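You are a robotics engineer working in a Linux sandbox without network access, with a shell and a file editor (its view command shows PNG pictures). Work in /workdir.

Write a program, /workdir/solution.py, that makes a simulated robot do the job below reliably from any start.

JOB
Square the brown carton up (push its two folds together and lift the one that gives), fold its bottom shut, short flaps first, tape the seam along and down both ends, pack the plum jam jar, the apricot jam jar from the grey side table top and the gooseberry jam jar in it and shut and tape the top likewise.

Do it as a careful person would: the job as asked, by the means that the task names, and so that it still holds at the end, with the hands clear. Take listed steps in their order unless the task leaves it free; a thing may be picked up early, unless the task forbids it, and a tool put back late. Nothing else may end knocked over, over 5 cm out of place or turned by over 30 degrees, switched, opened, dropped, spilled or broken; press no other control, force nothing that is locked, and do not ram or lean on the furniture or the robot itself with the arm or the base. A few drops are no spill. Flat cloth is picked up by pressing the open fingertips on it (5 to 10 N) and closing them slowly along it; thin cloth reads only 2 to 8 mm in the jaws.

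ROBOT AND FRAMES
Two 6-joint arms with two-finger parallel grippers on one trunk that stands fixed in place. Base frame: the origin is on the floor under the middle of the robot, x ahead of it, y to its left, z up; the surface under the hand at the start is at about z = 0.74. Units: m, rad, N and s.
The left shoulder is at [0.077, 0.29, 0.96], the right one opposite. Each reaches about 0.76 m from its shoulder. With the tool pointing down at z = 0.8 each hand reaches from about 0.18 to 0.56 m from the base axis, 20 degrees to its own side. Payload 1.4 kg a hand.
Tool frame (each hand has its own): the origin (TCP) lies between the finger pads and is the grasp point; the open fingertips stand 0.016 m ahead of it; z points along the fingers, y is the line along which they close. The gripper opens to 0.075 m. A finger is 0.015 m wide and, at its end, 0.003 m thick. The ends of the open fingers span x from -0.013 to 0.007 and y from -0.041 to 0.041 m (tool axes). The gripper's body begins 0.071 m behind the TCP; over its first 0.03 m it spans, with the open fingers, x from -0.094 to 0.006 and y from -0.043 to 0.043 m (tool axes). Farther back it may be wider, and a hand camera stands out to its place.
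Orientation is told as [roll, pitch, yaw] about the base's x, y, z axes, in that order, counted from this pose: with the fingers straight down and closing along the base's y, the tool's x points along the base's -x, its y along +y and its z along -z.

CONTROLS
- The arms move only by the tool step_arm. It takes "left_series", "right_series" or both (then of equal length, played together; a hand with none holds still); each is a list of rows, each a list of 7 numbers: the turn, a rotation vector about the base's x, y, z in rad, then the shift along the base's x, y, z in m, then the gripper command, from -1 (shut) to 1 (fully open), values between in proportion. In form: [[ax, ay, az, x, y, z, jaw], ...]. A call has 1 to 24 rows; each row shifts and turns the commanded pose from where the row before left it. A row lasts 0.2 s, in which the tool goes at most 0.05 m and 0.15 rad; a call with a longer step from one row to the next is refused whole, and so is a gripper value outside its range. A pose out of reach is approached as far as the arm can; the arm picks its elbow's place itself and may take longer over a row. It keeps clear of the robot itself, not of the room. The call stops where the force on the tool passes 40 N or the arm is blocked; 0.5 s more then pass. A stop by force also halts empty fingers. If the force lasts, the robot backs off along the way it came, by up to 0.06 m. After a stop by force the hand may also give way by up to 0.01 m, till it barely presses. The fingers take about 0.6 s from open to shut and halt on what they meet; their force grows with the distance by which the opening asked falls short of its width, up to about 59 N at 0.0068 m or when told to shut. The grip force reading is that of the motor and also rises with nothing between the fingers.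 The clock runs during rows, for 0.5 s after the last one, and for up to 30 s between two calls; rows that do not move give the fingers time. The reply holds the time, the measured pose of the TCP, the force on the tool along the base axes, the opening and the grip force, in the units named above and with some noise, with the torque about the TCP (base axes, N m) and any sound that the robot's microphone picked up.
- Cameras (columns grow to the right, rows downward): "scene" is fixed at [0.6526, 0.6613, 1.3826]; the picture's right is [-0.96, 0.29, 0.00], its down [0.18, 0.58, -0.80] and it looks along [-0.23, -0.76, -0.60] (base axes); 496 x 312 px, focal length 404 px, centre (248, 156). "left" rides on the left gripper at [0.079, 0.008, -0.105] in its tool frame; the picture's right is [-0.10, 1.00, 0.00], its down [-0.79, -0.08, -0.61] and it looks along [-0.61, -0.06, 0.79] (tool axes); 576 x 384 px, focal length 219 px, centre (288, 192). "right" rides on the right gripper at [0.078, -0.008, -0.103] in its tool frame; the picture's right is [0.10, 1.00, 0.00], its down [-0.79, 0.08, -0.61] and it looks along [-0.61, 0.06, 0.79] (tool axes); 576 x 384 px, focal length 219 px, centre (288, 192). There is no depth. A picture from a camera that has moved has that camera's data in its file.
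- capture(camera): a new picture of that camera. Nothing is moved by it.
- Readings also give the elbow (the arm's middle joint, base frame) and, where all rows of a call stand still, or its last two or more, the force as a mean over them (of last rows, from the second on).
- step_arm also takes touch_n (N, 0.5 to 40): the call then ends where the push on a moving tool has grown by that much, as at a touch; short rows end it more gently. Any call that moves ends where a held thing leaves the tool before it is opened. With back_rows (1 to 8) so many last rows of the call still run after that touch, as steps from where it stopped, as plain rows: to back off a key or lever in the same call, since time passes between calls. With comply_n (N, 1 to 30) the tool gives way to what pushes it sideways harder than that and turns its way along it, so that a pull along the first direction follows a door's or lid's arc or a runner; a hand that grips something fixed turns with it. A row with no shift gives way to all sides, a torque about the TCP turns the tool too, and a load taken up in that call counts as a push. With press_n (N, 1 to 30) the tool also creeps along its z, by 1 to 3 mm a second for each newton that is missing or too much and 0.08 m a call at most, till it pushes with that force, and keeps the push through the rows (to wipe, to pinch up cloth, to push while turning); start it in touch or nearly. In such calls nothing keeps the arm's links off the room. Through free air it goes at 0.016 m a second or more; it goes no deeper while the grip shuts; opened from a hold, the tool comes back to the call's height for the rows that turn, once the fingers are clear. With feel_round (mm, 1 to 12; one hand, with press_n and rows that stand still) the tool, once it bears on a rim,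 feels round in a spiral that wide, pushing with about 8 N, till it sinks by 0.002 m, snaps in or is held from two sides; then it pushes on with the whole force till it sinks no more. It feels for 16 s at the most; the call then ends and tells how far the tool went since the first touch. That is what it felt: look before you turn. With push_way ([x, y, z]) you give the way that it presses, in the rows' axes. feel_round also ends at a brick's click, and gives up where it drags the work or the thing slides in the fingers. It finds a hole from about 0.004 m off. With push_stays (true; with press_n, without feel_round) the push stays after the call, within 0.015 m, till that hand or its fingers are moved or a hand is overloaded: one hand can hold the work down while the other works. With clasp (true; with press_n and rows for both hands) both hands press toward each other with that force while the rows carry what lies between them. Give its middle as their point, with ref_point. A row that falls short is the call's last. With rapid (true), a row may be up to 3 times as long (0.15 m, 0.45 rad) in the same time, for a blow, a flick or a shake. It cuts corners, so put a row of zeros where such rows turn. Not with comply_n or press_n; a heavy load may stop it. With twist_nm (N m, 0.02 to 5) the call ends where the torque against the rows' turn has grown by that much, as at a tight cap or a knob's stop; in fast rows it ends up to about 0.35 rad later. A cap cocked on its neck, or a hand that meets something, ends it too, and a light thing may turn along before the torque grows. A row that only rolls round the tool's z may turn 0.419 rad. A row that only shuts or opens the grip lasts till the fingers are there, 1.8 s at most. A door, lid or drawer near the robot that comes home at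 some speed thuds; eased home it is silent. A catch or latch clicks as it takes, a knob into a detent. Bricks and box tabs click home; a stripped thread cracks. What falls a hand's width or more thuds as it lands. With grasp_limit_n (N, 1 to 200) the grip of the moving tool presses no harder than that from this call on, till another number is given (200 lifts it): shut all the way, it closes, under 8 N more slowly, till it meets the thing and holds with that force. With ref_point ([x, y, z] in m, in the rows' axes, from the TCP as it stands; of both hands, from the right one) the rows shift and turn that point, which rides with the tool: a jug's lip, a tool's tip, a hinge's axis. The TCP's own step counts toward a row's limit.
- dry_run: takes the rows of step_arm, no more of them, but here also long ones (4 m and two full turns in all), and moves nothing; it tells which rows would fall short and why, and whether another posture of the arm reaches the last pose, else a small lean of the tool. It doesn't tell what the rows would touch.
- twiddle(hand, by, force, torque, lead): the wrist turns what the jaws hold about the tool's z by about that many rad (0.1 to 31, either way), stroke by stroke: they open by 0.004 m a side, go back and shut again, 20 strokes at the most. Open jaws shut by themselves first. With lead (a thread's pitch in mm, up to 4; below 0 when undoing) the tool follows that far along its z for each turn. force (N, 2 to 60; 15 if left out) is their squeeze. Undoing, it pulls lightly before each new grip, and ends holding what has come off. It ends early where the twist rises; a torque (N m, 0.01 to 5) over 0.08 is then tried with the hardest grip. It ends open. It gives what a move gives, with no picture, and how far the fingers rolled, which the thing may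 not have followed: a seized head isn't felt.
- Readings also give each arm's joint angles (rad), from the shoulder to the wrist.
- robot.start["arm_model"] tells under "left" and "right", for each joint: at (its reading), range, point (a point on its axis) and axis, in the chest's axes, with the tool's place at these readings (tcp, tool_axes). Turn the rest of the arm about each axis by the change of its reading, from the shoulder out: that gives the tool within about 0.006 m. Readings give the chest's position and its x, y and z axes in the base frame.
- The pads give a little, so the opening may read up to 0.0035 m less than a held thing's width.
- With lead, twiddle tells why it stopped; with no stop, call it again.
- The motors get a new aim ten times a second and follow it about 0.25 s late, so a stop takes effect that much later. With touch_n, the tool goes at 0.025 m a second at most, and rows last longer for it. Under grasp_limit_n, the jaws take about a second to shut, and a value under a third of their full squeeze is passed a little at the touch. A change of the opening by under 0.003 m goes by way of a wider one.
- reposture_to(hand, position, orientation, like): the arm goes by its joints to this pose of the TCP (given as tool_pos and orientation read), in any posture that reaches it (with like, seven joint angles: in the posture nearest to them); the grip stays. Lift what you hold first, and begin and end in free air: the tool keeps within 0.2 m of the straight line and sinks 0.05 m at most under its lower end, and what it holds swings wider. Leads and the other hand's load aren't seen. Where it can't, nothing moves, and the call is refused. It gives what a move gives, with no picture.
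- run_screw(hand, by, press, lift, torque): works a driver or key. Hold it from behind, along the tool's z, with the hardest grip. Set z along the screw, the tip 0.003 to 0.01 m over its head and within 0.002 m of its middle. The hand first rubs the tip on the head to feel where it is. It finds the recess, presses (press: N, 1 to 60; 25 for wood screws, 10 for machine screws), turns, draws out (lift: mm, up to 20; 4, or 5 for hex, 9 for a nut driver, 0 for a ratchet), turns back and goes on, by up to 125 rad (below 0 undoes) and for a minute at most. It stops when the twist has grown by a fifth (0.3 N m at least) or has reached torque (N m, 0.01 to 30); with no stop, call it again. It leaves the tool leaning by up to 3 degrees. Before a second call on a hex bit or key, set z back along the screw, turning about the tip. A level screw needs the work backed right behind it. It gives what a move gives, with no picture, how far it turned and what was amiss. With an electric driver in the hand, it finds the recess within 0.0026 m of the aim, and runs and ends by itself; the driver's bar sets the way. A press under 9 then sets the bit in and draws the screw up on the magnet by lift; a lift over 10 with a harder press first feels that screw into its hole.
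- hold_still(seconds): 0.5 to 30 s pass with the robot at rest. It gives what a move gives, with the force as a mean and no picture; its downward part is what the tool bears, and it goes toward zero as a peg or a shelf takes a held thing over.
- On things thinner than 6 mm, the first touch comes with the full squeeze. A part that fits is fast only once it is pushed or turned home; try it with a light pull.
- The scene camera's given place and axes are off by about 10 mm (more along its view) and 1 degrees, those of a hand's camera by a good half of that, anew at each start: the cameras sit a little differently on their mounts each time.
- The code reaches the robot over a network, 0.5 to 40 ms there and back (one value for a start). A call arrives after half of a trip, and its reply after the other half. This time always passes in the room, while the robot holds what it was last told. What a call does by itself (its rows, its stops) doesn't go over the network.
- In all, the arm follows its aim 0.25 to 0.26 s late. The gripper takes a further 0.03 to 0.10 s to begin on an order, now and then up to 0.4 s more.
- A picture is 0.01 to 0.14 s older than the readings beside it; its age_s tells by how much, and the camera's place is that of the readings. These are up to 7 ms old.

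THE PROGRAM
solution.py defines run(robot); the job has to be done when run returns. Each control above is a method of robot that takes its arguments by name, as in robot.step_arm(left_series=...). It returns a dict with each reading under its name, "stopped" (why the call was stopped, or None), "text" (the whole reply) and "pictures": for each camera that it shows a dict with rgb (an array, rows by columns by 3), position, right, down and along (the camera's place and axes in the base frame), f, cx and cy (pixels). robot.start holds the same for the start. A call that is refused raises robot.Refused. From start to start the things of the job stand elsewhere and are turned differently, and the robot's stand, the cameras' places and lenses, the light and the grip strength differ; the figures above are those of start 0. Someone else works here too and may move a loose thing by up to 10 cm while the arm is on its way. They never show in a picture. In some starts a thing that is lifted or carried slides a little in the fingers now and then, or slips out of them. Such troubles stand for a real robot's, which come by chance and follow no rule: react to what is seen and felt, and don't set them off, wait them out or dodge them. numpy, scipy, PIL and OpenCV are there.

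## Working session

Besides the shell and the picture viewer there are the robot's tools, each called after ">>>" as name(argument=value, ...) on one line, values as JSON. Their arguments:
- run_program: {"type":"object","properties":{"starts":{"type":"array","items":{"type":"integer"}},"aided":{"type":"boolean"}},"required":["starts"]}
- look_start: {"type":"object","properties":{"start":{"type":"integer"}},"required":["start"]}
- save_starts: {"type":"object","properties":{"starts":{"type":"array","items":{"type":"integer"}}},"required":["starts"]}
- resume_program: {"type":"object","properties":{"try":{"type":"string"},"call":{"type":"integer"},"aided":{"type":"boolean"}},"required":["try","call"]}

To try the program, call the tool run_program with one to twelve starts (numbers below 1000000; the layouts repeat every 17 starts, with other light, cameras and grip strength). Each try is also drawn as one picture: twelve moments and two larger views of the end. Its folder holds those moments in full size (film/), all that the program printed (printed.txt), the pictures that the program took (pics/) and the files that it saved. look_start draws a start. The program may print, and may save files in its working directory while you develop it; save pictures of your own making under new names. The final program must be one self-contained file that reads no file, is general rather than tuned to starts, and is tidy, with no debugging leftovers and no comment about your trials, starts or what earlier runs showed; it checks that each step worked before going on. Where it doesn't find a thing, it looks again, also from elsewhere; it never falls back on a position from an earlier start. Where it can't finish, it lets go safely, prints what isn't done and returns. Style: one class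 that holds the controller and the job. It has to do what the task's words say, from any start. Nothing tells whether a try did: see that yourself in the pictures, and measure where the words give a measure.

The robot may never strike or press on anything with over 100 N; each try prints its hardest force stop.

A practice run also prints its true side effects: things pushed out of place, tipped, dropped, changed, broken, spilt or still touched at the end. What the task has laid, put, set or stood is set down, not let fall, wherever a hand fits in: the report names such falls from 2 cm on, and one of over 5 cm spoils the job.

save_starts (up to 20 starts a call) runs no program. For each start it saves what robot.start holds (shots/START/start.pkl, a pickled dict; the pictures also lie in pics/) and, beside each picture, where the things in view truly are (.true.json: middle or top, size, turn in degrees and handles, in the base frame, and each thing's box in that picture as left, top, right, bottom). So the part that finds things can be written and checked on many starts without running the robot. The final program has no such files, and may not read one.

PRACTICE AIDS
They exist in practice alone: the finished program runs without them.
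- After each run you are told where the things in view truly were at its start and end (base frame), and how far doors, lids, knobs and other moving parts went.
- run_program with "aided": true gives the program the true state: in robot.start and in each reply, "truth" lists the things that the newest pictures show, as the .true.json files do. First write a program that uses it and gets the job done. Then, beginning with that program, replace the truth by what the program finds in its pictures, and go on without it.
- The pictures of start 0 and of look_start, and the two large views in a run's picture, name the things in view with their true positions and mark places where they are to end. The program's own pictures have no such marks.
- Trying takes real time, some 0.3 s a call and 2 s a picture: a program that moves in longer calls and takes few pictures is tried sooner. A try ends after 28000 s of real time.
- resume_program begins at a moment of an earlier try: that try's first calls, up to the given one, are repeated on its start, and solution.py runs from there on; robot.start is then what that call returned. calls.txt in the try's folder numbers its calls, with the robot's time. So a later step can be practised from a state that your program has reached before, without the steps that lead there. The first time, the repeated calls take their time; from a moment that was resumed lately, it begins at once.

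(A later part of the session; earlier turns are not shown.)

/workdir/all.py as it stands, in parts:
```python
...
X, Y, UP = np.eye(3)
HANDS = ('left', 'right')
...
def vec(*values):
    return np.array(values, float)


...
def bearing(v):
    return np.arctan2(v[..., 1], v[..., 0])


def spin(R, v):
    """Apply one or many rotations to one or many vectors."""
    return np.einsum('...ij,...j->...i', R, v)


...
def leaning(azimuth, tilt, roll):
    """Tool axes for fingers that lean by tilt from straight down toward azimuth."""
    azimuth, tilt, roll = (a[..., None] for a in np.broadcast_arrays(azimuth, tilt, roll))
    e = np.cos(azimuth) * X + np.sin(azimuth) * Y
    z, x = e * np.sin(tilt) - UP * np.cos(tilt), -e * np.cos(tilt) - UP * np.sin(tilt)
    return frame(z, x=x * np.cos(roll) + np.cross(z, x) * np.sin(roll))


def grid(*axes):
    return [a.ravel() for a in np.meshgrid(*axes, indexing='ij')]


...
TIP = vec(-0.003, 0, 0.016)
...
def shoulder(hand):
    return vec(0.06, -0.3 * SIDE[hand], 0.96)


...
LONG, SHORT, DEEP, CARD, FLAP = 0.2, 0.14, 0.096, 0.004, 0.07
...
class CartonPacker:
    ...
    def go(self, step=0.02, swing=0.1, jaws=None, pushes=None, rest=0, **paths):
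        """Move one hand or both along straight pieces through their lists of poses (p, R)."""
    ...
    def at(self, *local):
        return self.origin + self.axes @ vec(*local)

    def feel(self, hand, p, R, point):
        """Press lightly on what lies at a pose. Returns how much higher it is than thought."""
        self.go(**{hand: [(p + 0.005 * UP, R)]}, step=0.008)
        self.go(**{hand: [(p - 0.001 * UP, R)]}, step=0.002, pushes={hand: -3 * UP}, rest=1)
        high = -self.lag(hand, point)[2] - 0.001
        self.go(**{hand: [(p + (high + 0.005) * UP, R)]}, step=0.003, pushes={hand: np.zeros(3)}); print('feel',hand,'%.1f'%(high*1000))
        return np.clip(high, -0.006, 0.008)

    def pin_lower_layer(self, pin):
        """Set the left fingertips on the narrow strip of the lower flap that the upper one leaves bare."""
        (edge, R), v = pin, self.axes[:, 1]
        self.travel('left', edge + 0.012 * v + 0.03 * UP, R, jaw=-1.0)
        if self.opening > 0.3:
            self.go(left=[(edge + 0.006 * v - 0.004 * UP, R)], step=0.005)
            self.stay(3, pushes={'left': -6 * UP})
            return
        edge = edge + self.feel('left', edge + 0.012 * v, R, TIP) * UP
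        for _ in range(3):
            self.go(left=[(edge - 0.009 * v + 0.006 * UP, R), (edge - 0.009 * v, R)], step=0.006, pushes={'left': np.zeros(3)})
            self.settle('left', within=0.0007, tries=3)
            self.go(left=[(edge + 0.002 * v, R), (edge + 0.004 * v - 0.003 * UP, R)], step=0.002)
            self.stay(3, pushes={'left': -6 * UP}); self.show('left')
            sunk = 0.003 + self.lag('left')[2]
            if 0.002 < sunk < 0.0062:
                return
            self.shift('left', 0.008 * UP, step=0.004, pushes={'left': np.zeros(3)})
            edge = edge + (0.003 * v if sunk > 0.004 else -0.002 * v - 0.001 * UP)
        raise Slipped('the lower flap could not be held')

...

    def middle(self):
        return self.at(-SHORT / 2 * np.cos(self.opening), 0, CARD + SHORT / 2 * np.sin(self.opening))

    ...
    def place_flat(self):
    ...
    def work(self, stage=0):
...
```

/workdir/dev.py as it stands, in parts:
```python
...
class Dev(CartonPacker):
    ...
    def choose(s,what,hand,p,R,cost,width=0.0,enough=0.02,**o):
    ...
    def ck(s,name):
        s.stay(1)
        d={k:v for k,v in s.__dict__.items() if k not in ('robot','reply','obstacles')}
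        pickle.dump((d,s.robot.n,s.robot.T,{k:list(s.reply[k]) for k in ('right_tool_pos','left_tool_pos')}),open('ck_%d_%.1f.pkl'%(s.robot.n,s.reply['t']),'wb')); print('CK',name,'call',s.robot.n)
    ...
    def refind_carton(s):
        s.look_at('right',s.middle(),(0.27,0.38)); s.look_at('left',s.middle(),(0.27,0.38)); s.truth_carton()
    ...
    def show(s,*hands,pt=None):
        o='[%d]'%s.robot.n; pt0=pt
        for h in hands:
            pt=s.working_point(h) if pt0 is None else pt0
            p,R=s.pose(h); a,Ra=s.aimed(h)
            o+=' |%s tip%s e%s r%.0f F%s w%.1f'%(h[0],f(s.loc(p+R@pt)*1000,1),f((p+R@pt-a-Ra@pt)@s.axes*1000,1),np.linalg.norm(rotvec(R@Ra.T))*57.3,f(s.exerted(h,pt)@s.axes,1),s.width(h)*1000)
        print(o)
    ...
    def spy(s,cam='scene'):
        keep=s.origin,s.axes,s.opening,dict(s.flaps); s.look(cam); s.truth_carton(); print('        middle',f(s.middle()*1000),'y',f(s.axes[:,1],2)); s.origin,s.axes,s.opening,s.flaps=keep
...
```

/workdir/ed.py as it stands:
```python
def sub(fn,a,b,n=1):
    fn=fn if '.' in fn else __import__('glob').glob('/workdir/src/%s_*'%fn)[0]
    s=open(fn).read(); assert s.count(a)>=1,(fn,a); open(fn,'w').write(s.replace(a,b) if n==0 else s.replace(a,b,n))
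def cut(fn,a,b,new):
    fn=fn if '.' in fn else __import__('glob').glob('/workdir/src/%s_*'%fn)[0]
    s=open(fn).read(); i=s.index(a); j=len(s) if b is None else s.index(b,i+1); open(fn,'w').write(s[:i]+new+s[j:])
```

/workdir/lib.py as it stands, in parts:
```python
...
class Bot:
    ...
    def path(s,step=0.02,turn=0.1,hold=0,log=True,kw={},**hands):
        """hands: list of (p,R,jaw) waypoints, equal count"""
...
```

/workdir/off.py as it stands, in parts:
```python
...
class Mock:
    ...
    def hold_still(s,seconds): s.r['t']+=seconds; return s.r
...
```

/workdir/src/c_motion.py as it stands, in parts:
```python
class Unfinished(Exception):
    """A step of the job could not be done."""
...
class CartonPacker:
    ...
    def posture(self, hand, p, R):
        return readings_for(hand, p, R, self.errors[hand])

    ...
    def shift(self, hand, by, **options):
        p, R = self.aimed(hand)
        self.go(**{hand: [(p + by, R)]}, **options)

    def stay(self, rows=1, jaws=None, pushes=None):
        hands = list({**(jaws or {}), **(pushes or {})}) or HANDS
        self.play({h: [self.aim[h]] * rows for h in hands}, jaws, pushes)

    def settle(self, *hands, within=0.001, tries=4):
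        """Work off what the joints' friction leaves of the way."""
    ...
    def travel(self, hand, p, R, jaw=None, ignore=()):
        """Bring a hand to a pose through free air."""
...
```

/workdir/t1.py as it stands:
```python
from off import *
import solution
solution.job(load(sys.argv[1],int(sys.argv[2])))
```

>>> resume_program(try="068_start0", call=58, aided=true)

```text
start 0: the program crashed; ended at 259 s after 91 calls; force stops 0; side effects: none; picture: runs/069_start0/film.png
truly, at the start (base frame, m): brown carton middle [0.425, -0.12, 0.742], turned -135.0 degrees; plum jam jar middle [0.693, 0.174, 0.771], turned -81.0 degrees; brown carton inside top [0.395, -0.09, 0.813], turned -135.0 degrees; apricot jam jar middle [0.568, 0.063, 0.771], turned 64.0 degrees; gooseberry jam jar middle [0.657, -0.061, 0.771], turned 150.0 degrees; brown carton back bottom flap middle [0.267, -0.159, 0.751], turned to 0.0 degrees (shut 90.0, open 0.0); brown carton back wall middle [0.326, -0.218, 0.751], turned to 178.0 degrees (shut 90.0, open 0.0); brown carton front bottom flap middle [0.366, -0.06, 0.742], turned to 0.0 degrees (shut 90.0, open 0.0); brown carton left bottom flap middle [0.39, -0.042, 0.748], turned to 0.0 degrees (shut 90.0, open 0.0); brown carton left wall middle [0.446, -0.099, 0.748], turned to 2.0 degrees (shut 90.0, open 0.0); brown carton back top flap middle [0.385, -0.278, 0.751], turned to 0.0 degrees (shut 90.0, open 0.0); brown carton front top flap middle [0.484, -0.179, 0.742], turned to 0.0 degrees (shut 90.0, open 0.0); brown carton left top flap middle [0.503, -0.155, 0.748], turned to 0.0 degrees (shut 90.0, open 0.0); red tape gun middle [0.247, -0.416, 0.769], turned -40.0 degrees; carton leaflet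 middle [0.632, -0.392, 0.873], turned -135.0 degrees
truly, at the end (base frame, m): brown carton middle [0.457, -0.132, 0.742], turned -137.0 degrees; plum jam jar middle [0.693, 0.174, 0.771], turned -81.0 degrees; brown carton inside top [0.429, -0.101, 0.814], turned -137.0 degrees; apricot jam jar middle [0.579, 0.091, 0.771], turned 68.0 degrees; gooseberry jam jar middle [0.669, -0.001, 0.771], turned 154.0 degrees; brown carton front bottom flap middle [0.4, -0.07, 0.742], turned to -0.0 degrees (shut 90.0, open 0.0); brown carton left bottom flap middle [0.425, -0.053, 0.748], turned to 0.4 degrees (shut 90.0, open 0.0); brown carton back wall middle [0.354, -0.227, 0.751], turned to 178.0 degrees (shut 90.0, open 0.0); brown carton back top flap middle [0.411, -0.288, 0.751], turned to 0.0 degrees (shut 90.0, open 0.0); brown carton back bottom flap middle [0.297, -0.165, 0.751], turned to 0.0 degrees (shut 90.0, open 0.0); brown carton left wall middle [0.479, -0.111, 0.748], turned to 2.0 degrees (shut 90.0, open 0.0); red tape gun middle [0.244, -0.476, 0.769], turned 11.0 degrees; brown carton front top flap middle [0.514, -0.194, 0.742], turned to 0.0 degrees (shut 90.0, open 0.0); brown carton left top flap middle [0.533, -0.17, 0.748], turned to 0.0 degrees (shut 90.0, open 0.0); carton leaflet middle [0.632, -0.392, 0.873], turned -135.0 degrees
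truly, parts that move: brown carton back bottom flap turns from 90 (shut) to 0 (open) degrees: 0 at the start, 0 to 0 on the way, 0 at the end; brown carton back wall turns from 90 (shut) to 0 (open) degrees: 178 at the start, 178 to 178 on the way, 178 at the end; brown carton front bottom flap turns from 90 (shut) to 0 (open) degrees: 0 at the start, -0.1 to 0 on the way, -0 at the end; brown carton left bottom flap turns from 90 (shut) to 0 (open) degrees: 0 at the start, 0 to 0.5 on the way, 0.4 at the end; brown carton left wall turns from 90 (shut) to 0 (open) degrees: 2 at the start, 2 to 2 on the way, 2 at the end; brown carton back top flap turns from 90 (shut) to 0 (open) degrees: 0 at the start, 0 to 0 on the way, 0 at the end; brown carton front top flap turns from 90 (shut) to 0 (open) degrees: 0 at the start, 0 to 0.1 on the way, 0 at the end; brown carton left top flap turns from 90 (shut) to 0 (open) degrees: 0 at the start, 0 to 0 on the way, 0 at the end
.082
     gun (247,-416,769) -40.0 0 [[0.164, -0.369, 0.769]] 
drag gun right (0.000,-0.030,0.000) 0.90 score 1.60
[65] |r tip(-325.4,118.1,55.7) e(-0.3,0.0,1.8) r0 F(0.5,0.3,-6.8) w49.9
[66] |r tip(-326.5,121.4,55.4) e(-1.3,3.3,1.4) r0 F(-0.6,1.1,-6.7) w27.0
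[68] |r tip(-346.0,141.2,55.4) e(0.7,2.2,1.4) r1 F(-1.1,1.0,-6.1) w27.0
     gun (244,-476,769) 11.0 0 [[0.156, -0.511, 0.769]] 
move gooseberry right 0.9 (0.654,-0.049,0.740) (0.664,0.013,0.740) 3.27
     jar gooseberry (0,0,0) 0 True
[85] |r tip(220.2,128.1,34.0) e(1.2,-0.2,1.7) r0 F(-0.5,-0.3,0.4) w50.0
[86] |r tip(201.3,121.2,46.1) e(-4.4,-1.6,-8.8) r1 F(-1.2,-0.7,2.2) w50.0
[89] |r tip(273.1,91.4,34.5) e(2.1,-0.1,2.2) r0 F(1.3,0.4,-1.2) w50.0
move apricot left 0.4 (0.563,0.074,0.740) (0.575,0.100,0.740) 3.74
     jar apricot (0,0,0) 0 True
[103] |l tip(234.9,-22.3,29.4) e(1.3,-2.9,0.0) r1 F(0.0,-0.1,0.8) w50.0
[104] |l tip(232.8,-31.1,51.3) e(2.3,-3.3,-3.7) r1 F(0.1,0.2,0.5) w50.0
[107] |l tip(262.6,-31.7,28.4) e(1.7,-2.0,-1.1) r0 F(-0.3,-0.6,1.4) w50.0
drag carton right (0.040,0.000,0.000) -0.00 score 1.60
[113] |r tip(19.3,0.3,12.0) e(-0.6,0.4,2.0) r0 F(0.2,0.0,-4.9) w74.9
[114] |r tip(19.6,0.8,12.1) e(-0.3,0.8,2.1) r0 F(1.2,1.1,-4.6) w75.0
[115] |r tip(40.5,24.5,10.0) e(-7.3,-4.1,0.0) r2 F(2.0,1.6,-5.2) w75.0
     flat (-15,-1,0) (0.0,0.0,-1.0)
CK placed call 121
pin -1.1102230246251565e-16 0.9000000000000004
hook -0.5 0.3 -0.0049999999999999975
feel right 1.5
[128] |r tip(-255.1,-2.5,6.3) e(1.7,2.6,0.8) r1 F(-0.1,-0.1,-0.7) w60.0
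feel left 2.3
[139] |l tip(-20.8,-116.1,1.0) e(-0.8,-6.1,-8.6) r2 F(0.2,-0.8,-5.1) w0.0
[143] |l tip(-20.0,-113.0,0.8) e(0.0,-6.0,-8.8) r2 F(0.6,-1.5,-3.6) w0.0
[148] |l tip(-22.2,-110.8,0.9) e(-2.2,-6.9,-8.7) r2 F(0.4,-0.6,-4.6) w0.0
Traceback (most recent call last):
  File "solution.py", line 4, in run
    s=Dev(robot,'068_start0',58); s.work()
                                  ~~~~~~^^
  File "/workdir/all.py", line 1536, in work
    self.square_up(); self.ck('squared')
    ~~~~~~~~~~~~~~^^
  File "/workdir/all.py", line 864, in square_up
    self.pin_lower_layer(pin)
    ~~~~~~~~~~~~~~~~~~~~^^^^^
  File "/workdir/all.py", line 833, in pin_lower_layer
    raise Slipped('the lower flap could not be held')
dev.Slipped: the lower flap could not be held
```

```bash
cd /workdir; cat > e1.py <<'EOF'
from ed import *
cut('d','    def pin_lower_layer','    def middle','''    def plan_hook(self, angles, other):
        """Poses at which the lower right finger comes to the free fold and has it at each angle, and that fingertip."""
        u, v = self.axes[:, 0], self.axes[:, 1]
        radii = np.interp(angles, np.radians([20, 60]), [0.135, 0.122])
        arc = np.stack([-LONG / 2 - radii * np.cos(angles) - CARD * np.sin(angles), 0 * angles,
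                        CARD + radii * np.sin(angles) - CARD * np.cos(angles)], 1)
        arc = np.vstack([arc[0] + (-0.02, 0, 0.035), arc[0] + (-0.02, 0, -0.003), arc])
        azimuth, tilt, roll, across = grid(bearing(u) + np.arange(-0.6, 0.61, 0.1), np.arange(0.3, 1.0, 0.05),
                                           (-np.pi / 2, np.pi / 2), (-0.02, -0.01, 0, 0.01))
        R = leaning(azimuth, tilt, roll)
        tip = TIP - np.sign(R[:, 2, 1, None]) * Y * 0.0315
        offset = across[:, None] * v - 0.01 * np.abs(R[:, :, 0] @ u)[:, None] * u - spin(R, tip)
        hook = self.origin + arc @ self.axes.T + offset[:, None]
        cost = 0.8 * np.abs(azimuth - bearing(u)) + np.abs(tilt - 0.7) + 5 * np.abs(across + 0.01)
        i = self.choose('the free fold', 'right', hook, R[:, None], cost, width=0.06, tips=False, ignore=['carton'],
                        enough=0.015, other=other)
        print('hook',azimuth[i]-bearing(u),tilt[i],across[i])
        return hook[i], R[i], tip[i]

    def push_folds(self):
        """Push the two folds of the flat carton together and lift the one that gives."""
        u, opening = self.axes[:, 0], self.opening
        toward = bearing(self.at(LONG / 2, 0, 0) - shoulder('left'))
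        azimuth, tilt, roll = grid(toward + np.arange(-0.9, 0.91, 0.1), np.arange(0.2, 1.05, 0.1), np.arange(-6, 6) * np.pi / 6)
        R = leaning(azimuth, tilt, roll)
        half = np.abs(R[:, :, :2]) @ (0.01, 0.003)
        lead = np.abs(u @ R[:, :, :2]) @ (0.01, 0.003)
        stop = self.at(LONG / 2 + 0.005, -0.01, 0) + lead[:, None] * u + half[:, 2:] * UP - R @ TIP
        self.opening = 0.6
        i = self.choose('the far fold', 'left', stop[:, None] + vec(0.04, 0)[:, None] * UP, R[:, None],
                        50 * half[:, 2] + 2 * np.maximum(R[:, :, 2] @ u, 0), enough=0.006, tips=False, ignore=['arm'])
        self.opening, stop = opening, (stop[i], R[i]); print('stop',azimuth[i]-bearing(u),tilt[i],roll[i])
        hook, R, tip = self.plan_hook(np.radians([2, 6, 12, 20, 28]), self.posture('left', *stop)); show=lambda:(self.show('right',pt=tip),self.show('left'))
        self.travel('right', hook[0], R, jaw=0.6)
        self.travel('left', stop[0] + 0.04 * UP, stop[1], jaw=-1.0)
        self.go(left=[(stop[0] + self.feel('left', *stop, TIP) * UP, stop[1])], step=0.003)
        hook = [(p, R) for p in hook + self.feel('right', hook[1], R, tip) * UP + 0.004 * u]
        self.go(right=[(hook[1][0] + 0.003 * UP, R)], step=0.002)
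        self.settle('right', tries=2)
        self.go(right=hook[2:3], step=0.003, pushes={'left': -4 * UP}); show()
        self.stay(5, pushes={'right': 8 * u, 'left': -7 * u - 4 * UP}); show()
        for pose, force in zip(hook[3:], (8, 8, 7, 5)):
            self.go(right=[pose], step=0.003, pushes={'right': force * u, 'left': (1 - force) * u - 4 * UP}, rest=1); show(); self.spy()
        self.go(right=hook[-3:-2], step=0.004, pushes={h: np.zeros(3) for h in HANDS})
        self.go(right=[(hook[-3][0] - 0.025 * u - 0.015 * UP, R)], left=[(stop[0] + 0.04 * UP + 0.01 * u, stop[1])], step=0.005)
        self.opening = 0.25

    def push_square(self):
        """Hold the lower layer by its flap, and push the free fold on till past square, so that it springs back to square."""
        u, v = self.axes[:, 0], self.axes[:, 1]
        azimuth, tilt, roll = grid(bearing(v) + np.arange(-0.5, 0.51, 0.05), np.arange(0.5, 1.2, 0.05), (-np.pi / 2, np.pi / 2))
        R = leaning(azimuth, tilt, roll)
        pin = self.at(-0.02, -0.106, 0.005) - R @ TIP
        pin = pin[:, None] + np.array([0.035 * UP - 0.025 * v, 0.007 * UP - 0.015 * v, 0.004 * UP, 0 * v])
        i = self.choose('the lower flap', 'left', pin[:, :3], R[:, None], np.abs(azimuth - bearing(v)) + np.abs(tilt - 0.9),
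                        tips=False, ignore=['carton', 'arm'], enough=0.003)
        pin = [(p, R[i]) for p in pin[i]]; print('pin',azimuth[i]-bearing(v),tilt[i])
        angles = np.linspace(self.opening - 0.04, np.radians(135), 12)
        hook, R, tip = self.plan_hook(angles, self.posture('left', *pin[-1])); show=lambda:(self.show('right',pt=tip),self.show('left'))
        hook = [(p, R) for p in hook]
        self.travel('right', *hook[0], jaw=0.6)
        self.travel('left', *pin[0], jaw=-1.0)
        self.go(left=pin[1:2], right=hook[1:2], step=0.008)
        self.settle(*HANDS, tries=2)
        self.go(left=pin[2:], step=0.003)
        self.stay(3, pushes={'left': -7 * UP})
        self.go(right=hook[2:3], step=0.004)
        self.stay(3, pushes={'right': 3 * u}); show()
        self.go(right=hook[3:5], step=0.004); show()
        self.go(right=hook[5:8], step=0.006, pushes={'right': 1.5 * u}); show()
        self.go(right=hook[8:], step=0.01, pushes={'right': 1.5 * (u - UP)}); show()
        self.robot.hold_still(seconds=20)
        self.go(right=hook[-2:1 + np.searchsorted(angles, 1.4):-1], step=0.015, pushes={'right': np.zeros(3)})
        self.shift('right', -0.04 * u + 0.02 * UP)
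        self.go(left=pin[2::-1], step=0.008, pushes={'left': np.zeros(3)})
        self.opening = np.pi / 2

    def square_up(self):
        for _ in range(6):
            if self.opening < 0.12:
                self.place_flat()
                self.push_folds()
            else:
                self.push_square()
            self.refind_carton(); self.ck('opened')
            if self.opening > np.radians(82):
                return
        raise Unfinished('the carton could not be squared up')

''')
EOF
python3 e1.py; cat > solution.py <<'EOF'
import sys; sys.path.insert(0,'/workdir')
from dev import *
def job(s): s.work(1)
def run(robot):
    job(Dev(robot,'069_start0',121))
EOF
timeout 300 python3 t1.py 069_start0 121 2>&1 | cut -c1-200 | head -20
```

```text
stop -1.6205594877371332 0.2 1.5707963267948966
hook -0.20000000000000007 0.3 0.01
feel left -1.0
feel right -1.0
pin -1.1102230246251565e-16 0.9000000000000004
hook -1.1102230246251565e-16 0.3 0.01
carry left 0.87 back (0.150,1.538,0.400,0.450,0.015)
stroke right ('right', 'bottom') (0.0,-0.3,1.0)
stroke left ('left', 'bottom') (0.6,0.3,-1.0)
pinch -0.09999999999999998 1 0.2
pinch 5.551115123125783e-17 -1 0.2
stroke left ('back', 'bottom') (0.0,0.8,-1.0)
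stroke right ('front', 'bottom') (0.5,0.2,1.0)
steep 0.44999999999943163
steady (0.500,1.100,-1.571,0.075,0.079)
tip left -0.3 (-0.48,-0.69,-0.54) (-0.15,0.67,-0.73)
tip right 0.0 (0.48,0.69,-0.54) (-0.14,0.67,0.73)
pack plum 0.056
move plum left 0.9 (0.687,0.186,0.740) (0.349,-0.274,0.740) 3.56
pack apricot 0.056
```

>>> resume_program(try="069_start0", call=121, aided=true)

```text
start 0: the program crashed; ended at 510 s after 217 calls; force stops 0; side effects: none; picture: runs/070_start0/film.png
truly, at the start (base frame, m): brown carton middle [0.425, -0.12, 0.742], turned -135.0 degrees; plum jam jar middle [0.693, 0.174, 0.771], turned -81.0 degrees; brown carton inside top [0.395, -0.09, 0.813], turned -135.0 degrees; apricot jam jar middle [0.568, 0.063, 0.771], turned 64.0 degrees; gooseberry jam jar middle [0.657, -0.061, 0.771], turned 150.0 degrees; brown carton back bottom flap middle [0.267, -0.159, 0.751], turned to 0.0 degrees (shut 90.0, open 0.0); brown carton back wall middle [0.326, -0.218, 0.751], turned to 178.0 degrees (shut 90.0, open 0.0); brown carton front bottom flap middle [0.366, -0.06, 0.742], turned to 0.0 degrees (shut 90.0, open 0.0); brown carton left bottom flap middle [0.39, -0.042, 0.748], turned to 0.0 degrees (shut 90.0, open 0.0); brown carton left wall middle [0.446, -0.099, 0.748], turned to 2.0 degrees (shut 90.0, open 0.0); brown carton back top flap middle [0.385, -0.278, 0.751], turned to 0.0 degrees (shut 90.0, open 0.0); brown carton front top flap middle [0.484, -0.179, 0.742], turned to 0.0 degrees (shut 90.0, open 0.0); brown carton left top flap middle [0.503, -0.155, 0.748], turned to 0.0 degrees (shut 90.0, open 0.0); red tape gun middle [0.247, -0.416, 0.769], turned -40.0 degrees; carton leaflet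 middle [0.632, -0.392, 0.873], turned -135.0 degrees
truly, at the end (base frame, m): brown carton middle [0.494, -0.085, 0.742], turned -136.0 degrees; plum jam jar middle [0.693, 0.174, 0.771], turned -81.0 degrees; brown carton inside top [0.464, -0.055, 0.813], turned -136.0 degrees; apricot jam jar middle [0.596, 0.146, 0.771], turned 74.0 degrees; gooseberry jam jar middle [0.665, 0.038, 0.771], turned 105.0 degrees; brown carton right wall middle [0.372, -0.204, 0.744], turned to 2.0 degrees (shut 90.0, open 0.0); brown carton back wall middle [0.394, -0.183, 0.751], turned to 178.0 degrees (shut 90.0, open 0.0); brown carton back top flap middle [0.453, -0.242, 0.75], turned to 0.3 degrees (shut 90.0, open 0.0); brown carton right bottom flap middle [0.316, -0.147, 0.744], turned to -0.1 degrees (shut 90.0, open 0.0); brown carton back bottom flap middle [0.335, -0.123, 0.75], turned to 0.3 degrees (shut 90.0, open 0.0); brown carton left bottom flap middle [0.459, -0.006, 0.748], turned to 0.1 degrees (shut 90.0, open 0.0); brown carton front bottom flap middle [0.435, -0.025, 0.742], turned to 0.0 degrees (shut 90.0, open 0.0); brown carton left wall middle [0.515, -0.064, 0.748], turned to 2.0 degrees (shut 90.0, open 0.0); brown carton left top flap middle [0.571, -0.121, 0.748], turned to 0.1 degrees (shut 90.0, open 0.0); red tape gun middle [0.244, -0.476, 0.769], turned 11.0 degrees; brown carton front top flap middle [0.552, -0.144, 0.742], turned to -0.0 degrees (shut 90.0, open 0.0)
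truly, parts that move: brown carton back bottom flap turns from 90 (shut) to 0 (open) degrees: 0 at the start, 0 to 0.3 on the way, 0.3 at the end; brown carton back wall turns from 90 (shut) to 0 (open) degrees: 178 at the start, 178 to 178 on the way, 178 at the end; brown carton front bottom flap turns from 90 (shut) to 0 (open) degrees: 0 at the start, 0 to 0 on the way, 0 at the end; brown carton left bottom flap turns from 90 (shut) to 0 (open) degrees: 0 at the start, 0 to 0.1 on the way, 0.1 at the end; brown carton left wall turns from 90 (shut) to 0 (open) degrees: 2 at the start, 2 to 2 on the way, 2 at the end; brown carton back top flap turns from 90 (shut) to 0 (open) degrees: 0 at the start, 0 to 0.3 on the way, 0.3 at the end; brown carton front top flap turns from 90 (shut) to 0 (open) degrees: 0 at the start, 0 to 0.1 on the way, -0 at the end; brown carton left top flap turns from 90 (shut) to 0 (open) degrees: 0 at the start, 0 to 0.1 on the way, 0.1 at the end
,0) 0 True
[301] |l tip(195.6,-57.5,30.7) e(1.2,0.8,1.2) r0 F(0.2,0.2,-0.4) w50.2
[302] |l tip(189.2,-71.1,49.0) e(-1.4,-4.6,-6.1) r1 F(-0.5,-1.2,3.7) w50.2
[305] |l tip(246.1,-85.9,29.7) e(2.2,-2.9,0.2) r1 F(-0.5,-0.4,1.1) w50.2
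stop -1.732750469069593 0.4000000000000001 -1.5707963267948966
hook -1.1102230246251565e-16 0.5999999999999999 0.01
feel left -5.0
feel right 2.3
[320] |r tip(-233.2,8.4,5.2) e(-2.1,-1.6,-1.7) r0 F(-1.2,0.2,3.5) w60.0
[320] |l tip(113.6,-12.4,-3.6) e(-1.7,-2.4,0.2) r0 F(0.2,0.1,-3.9) w0.0
[321] |r tip(-230.8,9.0,6.0) e(0.3,-0.9,-0.9) r0 F(5.2,0.2,4.3) w60.5
[321] |l tip(108.6,-12.3,-3.4) e(-6.7,-2.3,0.4) r1 F(-6.2,-0.3,-3.7) w0.0
[322] |r tip(-230.3,10.7,15.4) e(0.4,0.7,-1.0) r0 F(6.2,0.2,3.3) w60.5
[322] |l tip(108.9,-12.0,-3.6) e(-6.4,-2.0,0.2) r1 F(-6.2,-0.5,-3.4) w0.0
     truth 11 res 1.0 moved (6,4,3) (-1.2,1.1,0.3) open 2.0 
        middle (440,-124,751) y (0.70,-0.71,0.00)
[324] |r tip(-229.3,13.4,29.4) e(-0.4,3.4,-1.0) r1 F(6.6,-0.2,3.1) w60.5
[324] |l tip(108.9,-12.0,-3.6) e(-6.4,-2.0,0.2) r1 F(-6.2,-0.5,-3.4) w0.0
     truth 11 res 1.1 moved (7,4,7) (-2.8,2.9,0.7) open 2.0 
        middle (442,-124,758) y (0.71,-0.71,0.00)
[326] |r tip(-199.9,22.4,63.8) e(24.3,12.4,15.1) r6 F(-0.5,-0.5,4.6) w60.0
[326] |l tip(109.4,-12.1,-4.3) e(-6.0,-2.1,-0.4) r1 F(-5.2,-0.1,-4.1) w0.0
     truth 11 res 1.0 moved (11,2,24) (-10.0,9.7,3.4) open 2.0 
        middle (451,-126,787) y (0.74,-0.67,0.00)
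[328] |r tip(-193.9,16.7,79.3) e(20.9,6.8,14.4) r6 F(-1.8,0.0,3.8) w60.0
[328] |l tip(110.9,-11.4,-3.0) e(-4.5,-1.4,0.8) r1 F(-3.3,0.1,-4.4) w0.0
     truth 11 res 1.3 moved (11,4,29) (-12.5,12.2,2.6) open 2.0 
        middle (451,-122,796) y (0.73,-0.68,0.00)
     truth 10 res 1.2 moved (6,4,0) (0.0,0.0,0.8) open 2.0 
CK opened call 338
Traceback (most recent call last):
  File "solution.py", line 5, in run
    job(Dev(robot,'069_start0',121))
    ~~~^^^^^^^^^^^^^^^^^^^^^^^^^^^^^
  File "solution.py", line 3, in job
    def job(s): s.work(1)
                ~~~~~~^^^
  File "/workdir/all.py", line 1563, in work
    self.square_up(); self.ck('squared')
    ~~~~~~~~~~~~~~^^
  File "/workdir/all.py", line 901, in square_up
    raise Unfinished('the carton could not be squared up')
dev.Unfinished: the carton could not be squared up
```

```bash
cd /workdir; ls runs | head -24 | tr '\n' ' '; for r in runs/00[2-9]* runs/01[0-2]*; do echo "== $r $(wc -l < $r/solution.py)"; grep -h -i -E '^\s*#|"""' $r/solution.py | head -3 | cut -c1-150; tail -n 3 $r/printed.txt | cut -c1-200; done
```

```text
002_start0 003_start0 004_start0 005_start0 006_start0 007_start2 008_start2 009_start2 010_start0 011_start0 012_start2 013_start0 013_start8 014_start0 015_start0 016_start0 017_start0 018_start0 019_start0 020_start0 021_start0 022_start0 023_start0 024_start2 == runs/002_start0 37
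t 12.9 err [ 0.0011 -0.0018  0.0028] [ 0.003 -0.001  0.001] [-1.3, -0.8, 0.8] None
t 13.7 err [ 0.0012 -0.0018  0.0028] [ 0.003 -0.001  0.001] [-1.8, 0.2, -0.5] None
right hand would fall short: row 1 (row 1: joint 4 at its end (1 is at the shoulder); short by 0.326 m and 0.0 rad; no clear posture reaches the last pose from here)
== runs/003_start0 11
t11.2 | r p[ 0.419 -0.12   0.898] e[-1.  -0.5 -2. ] r[-0.2  0.5  0.2] F[0.4 0.2 0.8] w0.0746
t18.3 | r p[ 0.42  -0.122  0.898] e[ 0.  -2.2 -2.3] r[-0.1  0.4 -0.3] F[8.7 5.6 0.5] w0.0000
t21.0 | r p[ 0.42  -0.122  0.897] e[-0.3 -2.2 -2.6] r[-0.3  0.4 -0.3] F[ 1.2  1.3 -0.8] w0.0750
== runs/004_start0 18
   {'back b': 0.0, 'back t': 0.0, 'back wall': 178.0, 'front b': 0.0, 'left b': 0.0, 'left t': 0.0, 'left wall': 2.0, 'right b': -0.0, 'right t': -0.0, 'right wall': 2.0} inside [0.395, -0.09, 0.813] 
t15.2 | l p[ 0.486 -0.04   0.8  ] e[-1.1  3.4 -6.5] r[ 0.4  0.6 -0.4] F[ 1.5  0.1 -0.8] w0.0000 | r p[ 0.257 -0.29   0.8  ] e[-0.9 -0.3  0.2] r[0.3 0.  0. ] F[-1.2 -1.6  1. ] w0.0000
   {'back b': 0.0, 'back t': 0.0, 'back wall': 178.0, 'front b': 0.0, 'left b': 0.0, 'left t': 0.0, 'left wall': 2.0, 'right b': -0.0, 'right t': -0.0, 'right wall': 2.0} inside [0.395, -0.09, 0.813] 
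== runs/005_start0 18
    bb:0 bw:178 fb:0 ft:0 lb:0 lt:0 lw:2 rb:0 rt:0 rw:2 in (0,-42,73) -135.0
t14.1 |l p(91,-11,25) e(3,-1,22) r(0,0,0) F(1,3,0) w0.0 |r p(-239,-4,63) e(-2,-4,50) r(1,0,0) F(-2,-2,0) w0.0
    bb:0 bt:0 bw:178 fb:0 ft:0 lb:0 lt:0 lw:2 rb:0 rt:0 rw:2 in (-1,-42,73) -135.0
== runs/006_start0 17
    bb:0 bt:0 bw:178 fb:0 ft:0 lb:0 lt:0 lw:2 in (0,-42,73) -135.0
t13.3 |l p(106,-5,24) e(14,2,-2) r(-1,2,1) F(2,2,1) w0.0 |r p(-237,-2,35) e(0,-1,1) r(0,0,0) F(-1,-1,2) w0.0
    bb:0 bt:0 bw:178 fb:0 ft:0 lb:0 lt:0 lw:2 in (0,-42,73) -135.0
== runs/007_start2 14
right hand would fall short: row 3 (row 3: the arm would meet the robot's body; short by 0.09 m and 0.0 rad; no clear posture reaches the last pose from here)
right hand would fall short: row 3 (row 3: the arm would meet the robot's body; short by 0.099 m and 0.0 rad; no clear posture reaches the last pose from here)
right hand would fall short: row 3 (row 3: the arm would meet the robot's body; short by 0.155 m and 0.0 rad; no clear posture reaches the last pose from here)
== runs/008_start2 20
    bb:0 bt:0 bw:178 fb:0 ft:0 lb:0 lt:0 lw:2 rb:0 rw:2 in (0,-41,74) -103.0
t23.8 |r p(-211,-6,132) e(-51,-6,-6) r(2,-11,-1) F(-12,-3,3) w0.0
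    bb:0 bt:0 bw:178 fb:0 ft:0 lb:0 lt:0 lw:2 rb:0 rw:2 in (0,-41,74) -103.0
== runs/009_start2 18
t19.1 |l p(-10,-39,74) e(1,0,0) r(0,0,0) F(1,3,-2) w0.0 |r p(-168,-23,108) e(-1,0,-5) r(0,-1,0) F(1,1,0) w0.0
    bb:0 bt:0 bw:178 fb:0 ft:0 lb:0 lt:0 lw:2 rb:0 in (-78,-47,73) -90.0
(-0.6,0.1,0.1) (-0.3,0.0,0.9)
== runs/010_start0 32
    # drag the flat carton
t59.7 |l p(-89,-23,31) e(0,0,0) r(0,0,0) F(3,-5,10) w0.0 |r p(-62,52,131) e(0,0,0) r(0,0,0) F(-2,1,2) w0.0
    bb:0 bt:0 bw:178 fb:0 ft:0 lb:0 lt:0 lw:2 in (-28,-58,73) -134.0
(0.0,0.0,0.0) (0.0,0.0,0.0)
== runs/011_start0 22
t35.1 |r p(-207,6,103) e(2,-2,4) r(1,0,0) F(-3,0,-2) w0.0
    bb:0 bt:0 bw:178 fb:0 ft:0 lb:0 lt:0 lw:2 rb:0 in (0,-42,73) -135.0
(2.2,1.6,-6.6)
== runs/012_start2 17
stopped in row 8 (right hand): the force on the tool passed its limit at 40 N (the readings are from after the stop); the commanded pose is now the measured one ['t: 36.2', 'stops so far: 1, the harde
t36.2 |l p(89,2,18) e(-7,4,15) r(-2,15,3) F(1,1,0) w0.0 |r p(-176,4,113) e(51,12,15) r(3,8,3) F(-1,0,1) w0.0
    bb:0 bt:0 bw:178 fb:0 ft:0 lb:0 lt:0 lw:2 rb:0 rt:0 in (16,-41,109) -100.0
```

View /workdir/start0/pics/000_scene.png

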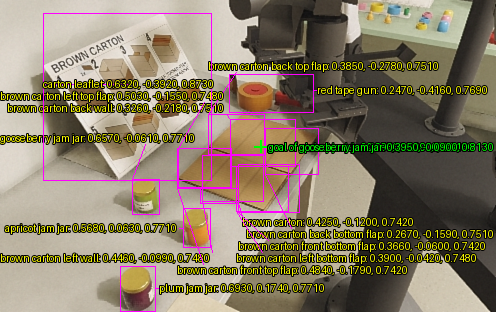

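```bash
cd /workdir; for r in 011_start0 012_start2 013_start0; do echo "== $r"; cat runs/$r/solution.py | cut -c1-220; grep -v '^    b' runs/$r/printed.txt | cut -c1-170 | tail -14; done; for r in runs/01[4-9]* runs/02[0-3]*; do echo "$r: $(grep -o 'lw:[0-9]*' $r/printed.txt | uniq | tr '\n' ' ' | cut -c1-120)"; done
```

```text
== 011_start0
import sys; sys.path.insert(0,'/workdir')
from body import *
def run(robot):
    b=Bot(robot); W=World(b); b.pic('scene')
    t=b.T['inside']; a=np.radians(t['yaw']+180); u=A(np.cos(a),np.sin(a),0); v=np.cross(u,UP); F=A(*t['top'][:2],0.74)+0.042*v
    b.O=F; b.M=np.column_stack([u,v,UP])
    RR=frame(u*np.sin(0.35)-UP*np.cos(0.35),x=-u); pr=F-u*0.256-RR@TIP
    RL=frame(v*np.sin(0.5)-UP*np.cos(0.5),x=-v); pl=F-v*0.14-u*0.0-RL@TIP
    b.path(left=[(pl+UP*0.12,RL,-1),(pl+UP*0.02,)],right=[(pr+UP*0.12,RR,-1),(pr+UP*0.02,)],log=0)
    b.path(left=[loaded('left',pl,RL,-3*UP)],right=[loaded('right',pr,RR,-3*UP)],step=0.005)
    pl[2]=b.pose('left')[0][2]; pr[2]=b.pose('right')[0][2]
    b.go('left',pl+UP*0.002,RL); b.go('left',pl+v*0.022+UP*0.001,step=0.003); b.angles(); b.pic('left')
    p=b.pose('left')[0]; p[2]=pl[2]
    settle(b,'left',p+UP*0.007,RL); b.show('left')
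    settle(b,'left',p+UP*0.007+v*0.008,RL); b.show('left'); b.angles(); b.pic('left')
    p=b.pose('left')[0]; p[2]=pl[2]+0.003
    b.go('left',*loaded('left',p,RL,-6*UP),step=0.004); b.pic('left')
    pr=pr+u*0.016+UP*0.001
    b.go('right',*loaded('right',pr,RR,3*u),step=0.004)
    for ph in np.radians([5,10,20,30]):
        b.go('right',*loaded('right',pr+0.14*(UP*np.sin(ph)+u*(1-np.cos(ph))),RR,3*u+UP),step=0.004); b.angles(); print(f(b.dir(exerted(b,'right')),1))
    b.pic('scene','left','right')
t16.5 |l p(-1,-156,20) e(-1,-5,0) r(1,0,0) F(0,-1,2) w0.0
t18.6 |l p(0,-154,19) e(0,-26,0) r(5,0,0) F(-1,-8,7) w0.0
t20.9 |l p(0,-153,21) e(0,-27,-15) r(6,0,0) F(-1,-1,0) w0.0
t23.1 |l p(-1,-144,28) e(-1,-1,4) r(-1,0,0) F(0,-2,1) w0.0
t25.5 |l p(-1,-153,20) e(1,17,17) r(-4,0,0) F(1,0,8) w0.0
t28.5 |r p(-228,7,33) e(0,-1,6) r(1,0,0) F(-1,0,-1) w0.0
t29.8 |r p(-226,8,45) e(0,-1,5) r(1,0,0) F(-1,1,-2) w0.0
(3.8,2.0,-11.6)
t31.2 |r p(-224,9,57) e(1,0,4) r(1,0,0) F(0,0,-2) w0.0
(3.0,1.8,-9.2)
t33.1 |r p(-217,6,81) e(2,-2,4) r(1,0,0) F(1,2,-3) w0.0
(2.4,1.8,-7.5)
t35.1 |r p(-207,6,103) e(2,-2,4) r(1,0,0) F(-3,0,-2) w0.0
(2.2,1.6,-6.6)
== 012_start2
import sys; sys.path.insert(0,'/workdir')
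from body import *
def run(robot):
    b=Bot(robot); restore(b,8)
    a=np.radians(77); u=A(np.cos(a),np.sin(a),0); v=np.cross(u,UP); F=A(0.395,0.121,0.74)+0.042*v
    b.O=F; b.M=np.column_stack([u,v,UP]); b.show('left','right')
    tp={h:b.pose(h)[0]+b.pose(h)[1]@A(0,0,0.012) for h in SIDE}
    d=unit(tp['left']-tp['right'])
    L=[];Rr=[]
    for k in np.linspace(0,1,6):
        RL=frame(-u*np.sin(0.25+0.6*k)-UP*np.cos(0.25+0.6*k),x=-v); RR=frame(u*np.sin(0.3+0.9*k)-UP*np.cos(0.3+0.9*k),x=-v)
        L.append(loaded('left',tp['left']-RL@A(0,0,0.012),RL,-5*u-4*UP)); Rr.append(loaded('right',tp['right']-RR@A(0,0,0.012),RR,5*d))
    b.path(left=L,right=Rr,step=0.005,turn=0.05); b.pic('scene'); b.angles()
    for N in (12,18,24,30):
        r=b.note(robot.step_arm(left_series=[[0]*6+[-1]]*10,right_series=[[0]*6+[-1]]*10,press_n=N,clasp=True))
        print(r['stopped'],[l for l in r['text'].split('\n') if not l.startswith(('left','right','chest'))]); b.show('left','right'); b.angles()
    b.pic('scene')
t21.3 |l p(103,2,17) e(13,2,2) r(0,2,0) F(3,2,2) w0.0 |r p(-222,-7,106) e(-33,-7,-9) r(2,-7,0) F(-7,0,0) w0.0
t26.4 |l p(109,5,16) e(14,7,13) r(-2,2,1) F(2,0,4) w0.0 |r p(-227,-8,99) e(-1,0,1) r(0,0,0) F(0,0,0) w0.0
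None ['t: 29.0']
t29.0 |l p(75,1,18) e(-20,4,14) r(-1,1,1) F(5,4,2) w0.0 |r p(-200,-5,95) e(26,3,-3) r(-1,1,-1) F(-7,-4,4) w0.0
None ['t: 31.5']
t31.5 |l p(78,1,18) e(-18,4,14) r(-1,5,2) F(14,2,5) w0.0 |r p(-190,-1,96) e(36,7,-2) r(1,3,0) F(-20,0,9) w0.0
None ['t: 34.1']
t34.1 |l p(80,2,18) e(-15,4,15) r(-2,9,2) F(20,1,5) w0.0 |r p(-181,4,101) e(46,12,3) r(2,5,1) F(-29,2,13) w0.0
stopped in row 8 (right hand): the force on the tool passed its limit at 40 N (the readings are from after the stop); the commanded pose is now the measured one ['t: 36.2
t36.2 |l p(89,2,18) e(-7,4,15) r(-2,15,3) F(1,1,0) w0.0 |r p(-176,4,113) e(51,12,15) r(3,8,3) F(-1,0,1) w0.0
== 013_start0
import sys; sys.path.insert(0,'/workdir')
from body import *
def run(robot):
    b=Bot(robot); W=World(b); rng=np.random.default_rng(1)
    t=b.T['inside']; a=np.radians(t['yaw']+180); u=A(np.cos(a),np.sin(a),0); v=np.cross(u,UP); C=A(*t['top'][:2],0.74)+0.042*v-0.07*u
    park={'left':(A(0.25,0.35,0.98),rpy(0,0,0)),'right':(A(0.25,-0.45,0.98),rpy(0,0,0))}
    jmove(b,'left',*park['left'])
    for h in ('right','left'):
        n=0
        while n<16:
            R=tool(rng.uniform(-3.14,3.14),rng.uniform(0,1.3),rng.uniform(-3.14,3.14))
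            aim=R@unit((-0.25,rng.uniform(-.3,.3),1))
            if aim[2]>-0.4: continue
            p=C-aim*rng.uniform(0.22,0.36)-R@CAMX[h][0]
            q,m=ik(h,p,R)
            if m<0.1 or p[2]<0.83: continue
            q0=ik(h,*b.cmd[h])[0]; ok=True
            for k in np.linspace(0,1,10):
                P=fk(h,q0+(q-q0)*k)
                if W.clear(h,*P,0.075)[0]<0.025 or P[0][2]<0.82: ok=False;break
            if not ok: continue
            jmove(b,h,p,R,jaw=[1,0,-1,1][n%4]); b.path(**{h:[(None,)]},log=0); b.pic(h); n+=1
        jmove(b,h,*park[h])
    b.pic('scene')
runs/014_start0: 
runs/015_start0: 
runs/016_start0: lw:2 
runs/017_start0: lw:2 
runs/018_start0: lw:2 
runs/019_start0: lw:2 lw:4 lw:5 lw:6 
runs/020_start0: 
runs/021_start0: lw:5 lw:11 lw:16 lw:27 lw:44 lw:30 lw:21 lw:11 
runs/022_start0: lw:53 lw:67 lw:84 lw:66 lw:50 lw:32 lw:101 lw:86 lw:68 lw:54 lw:38 
runs/023_start0: 
```

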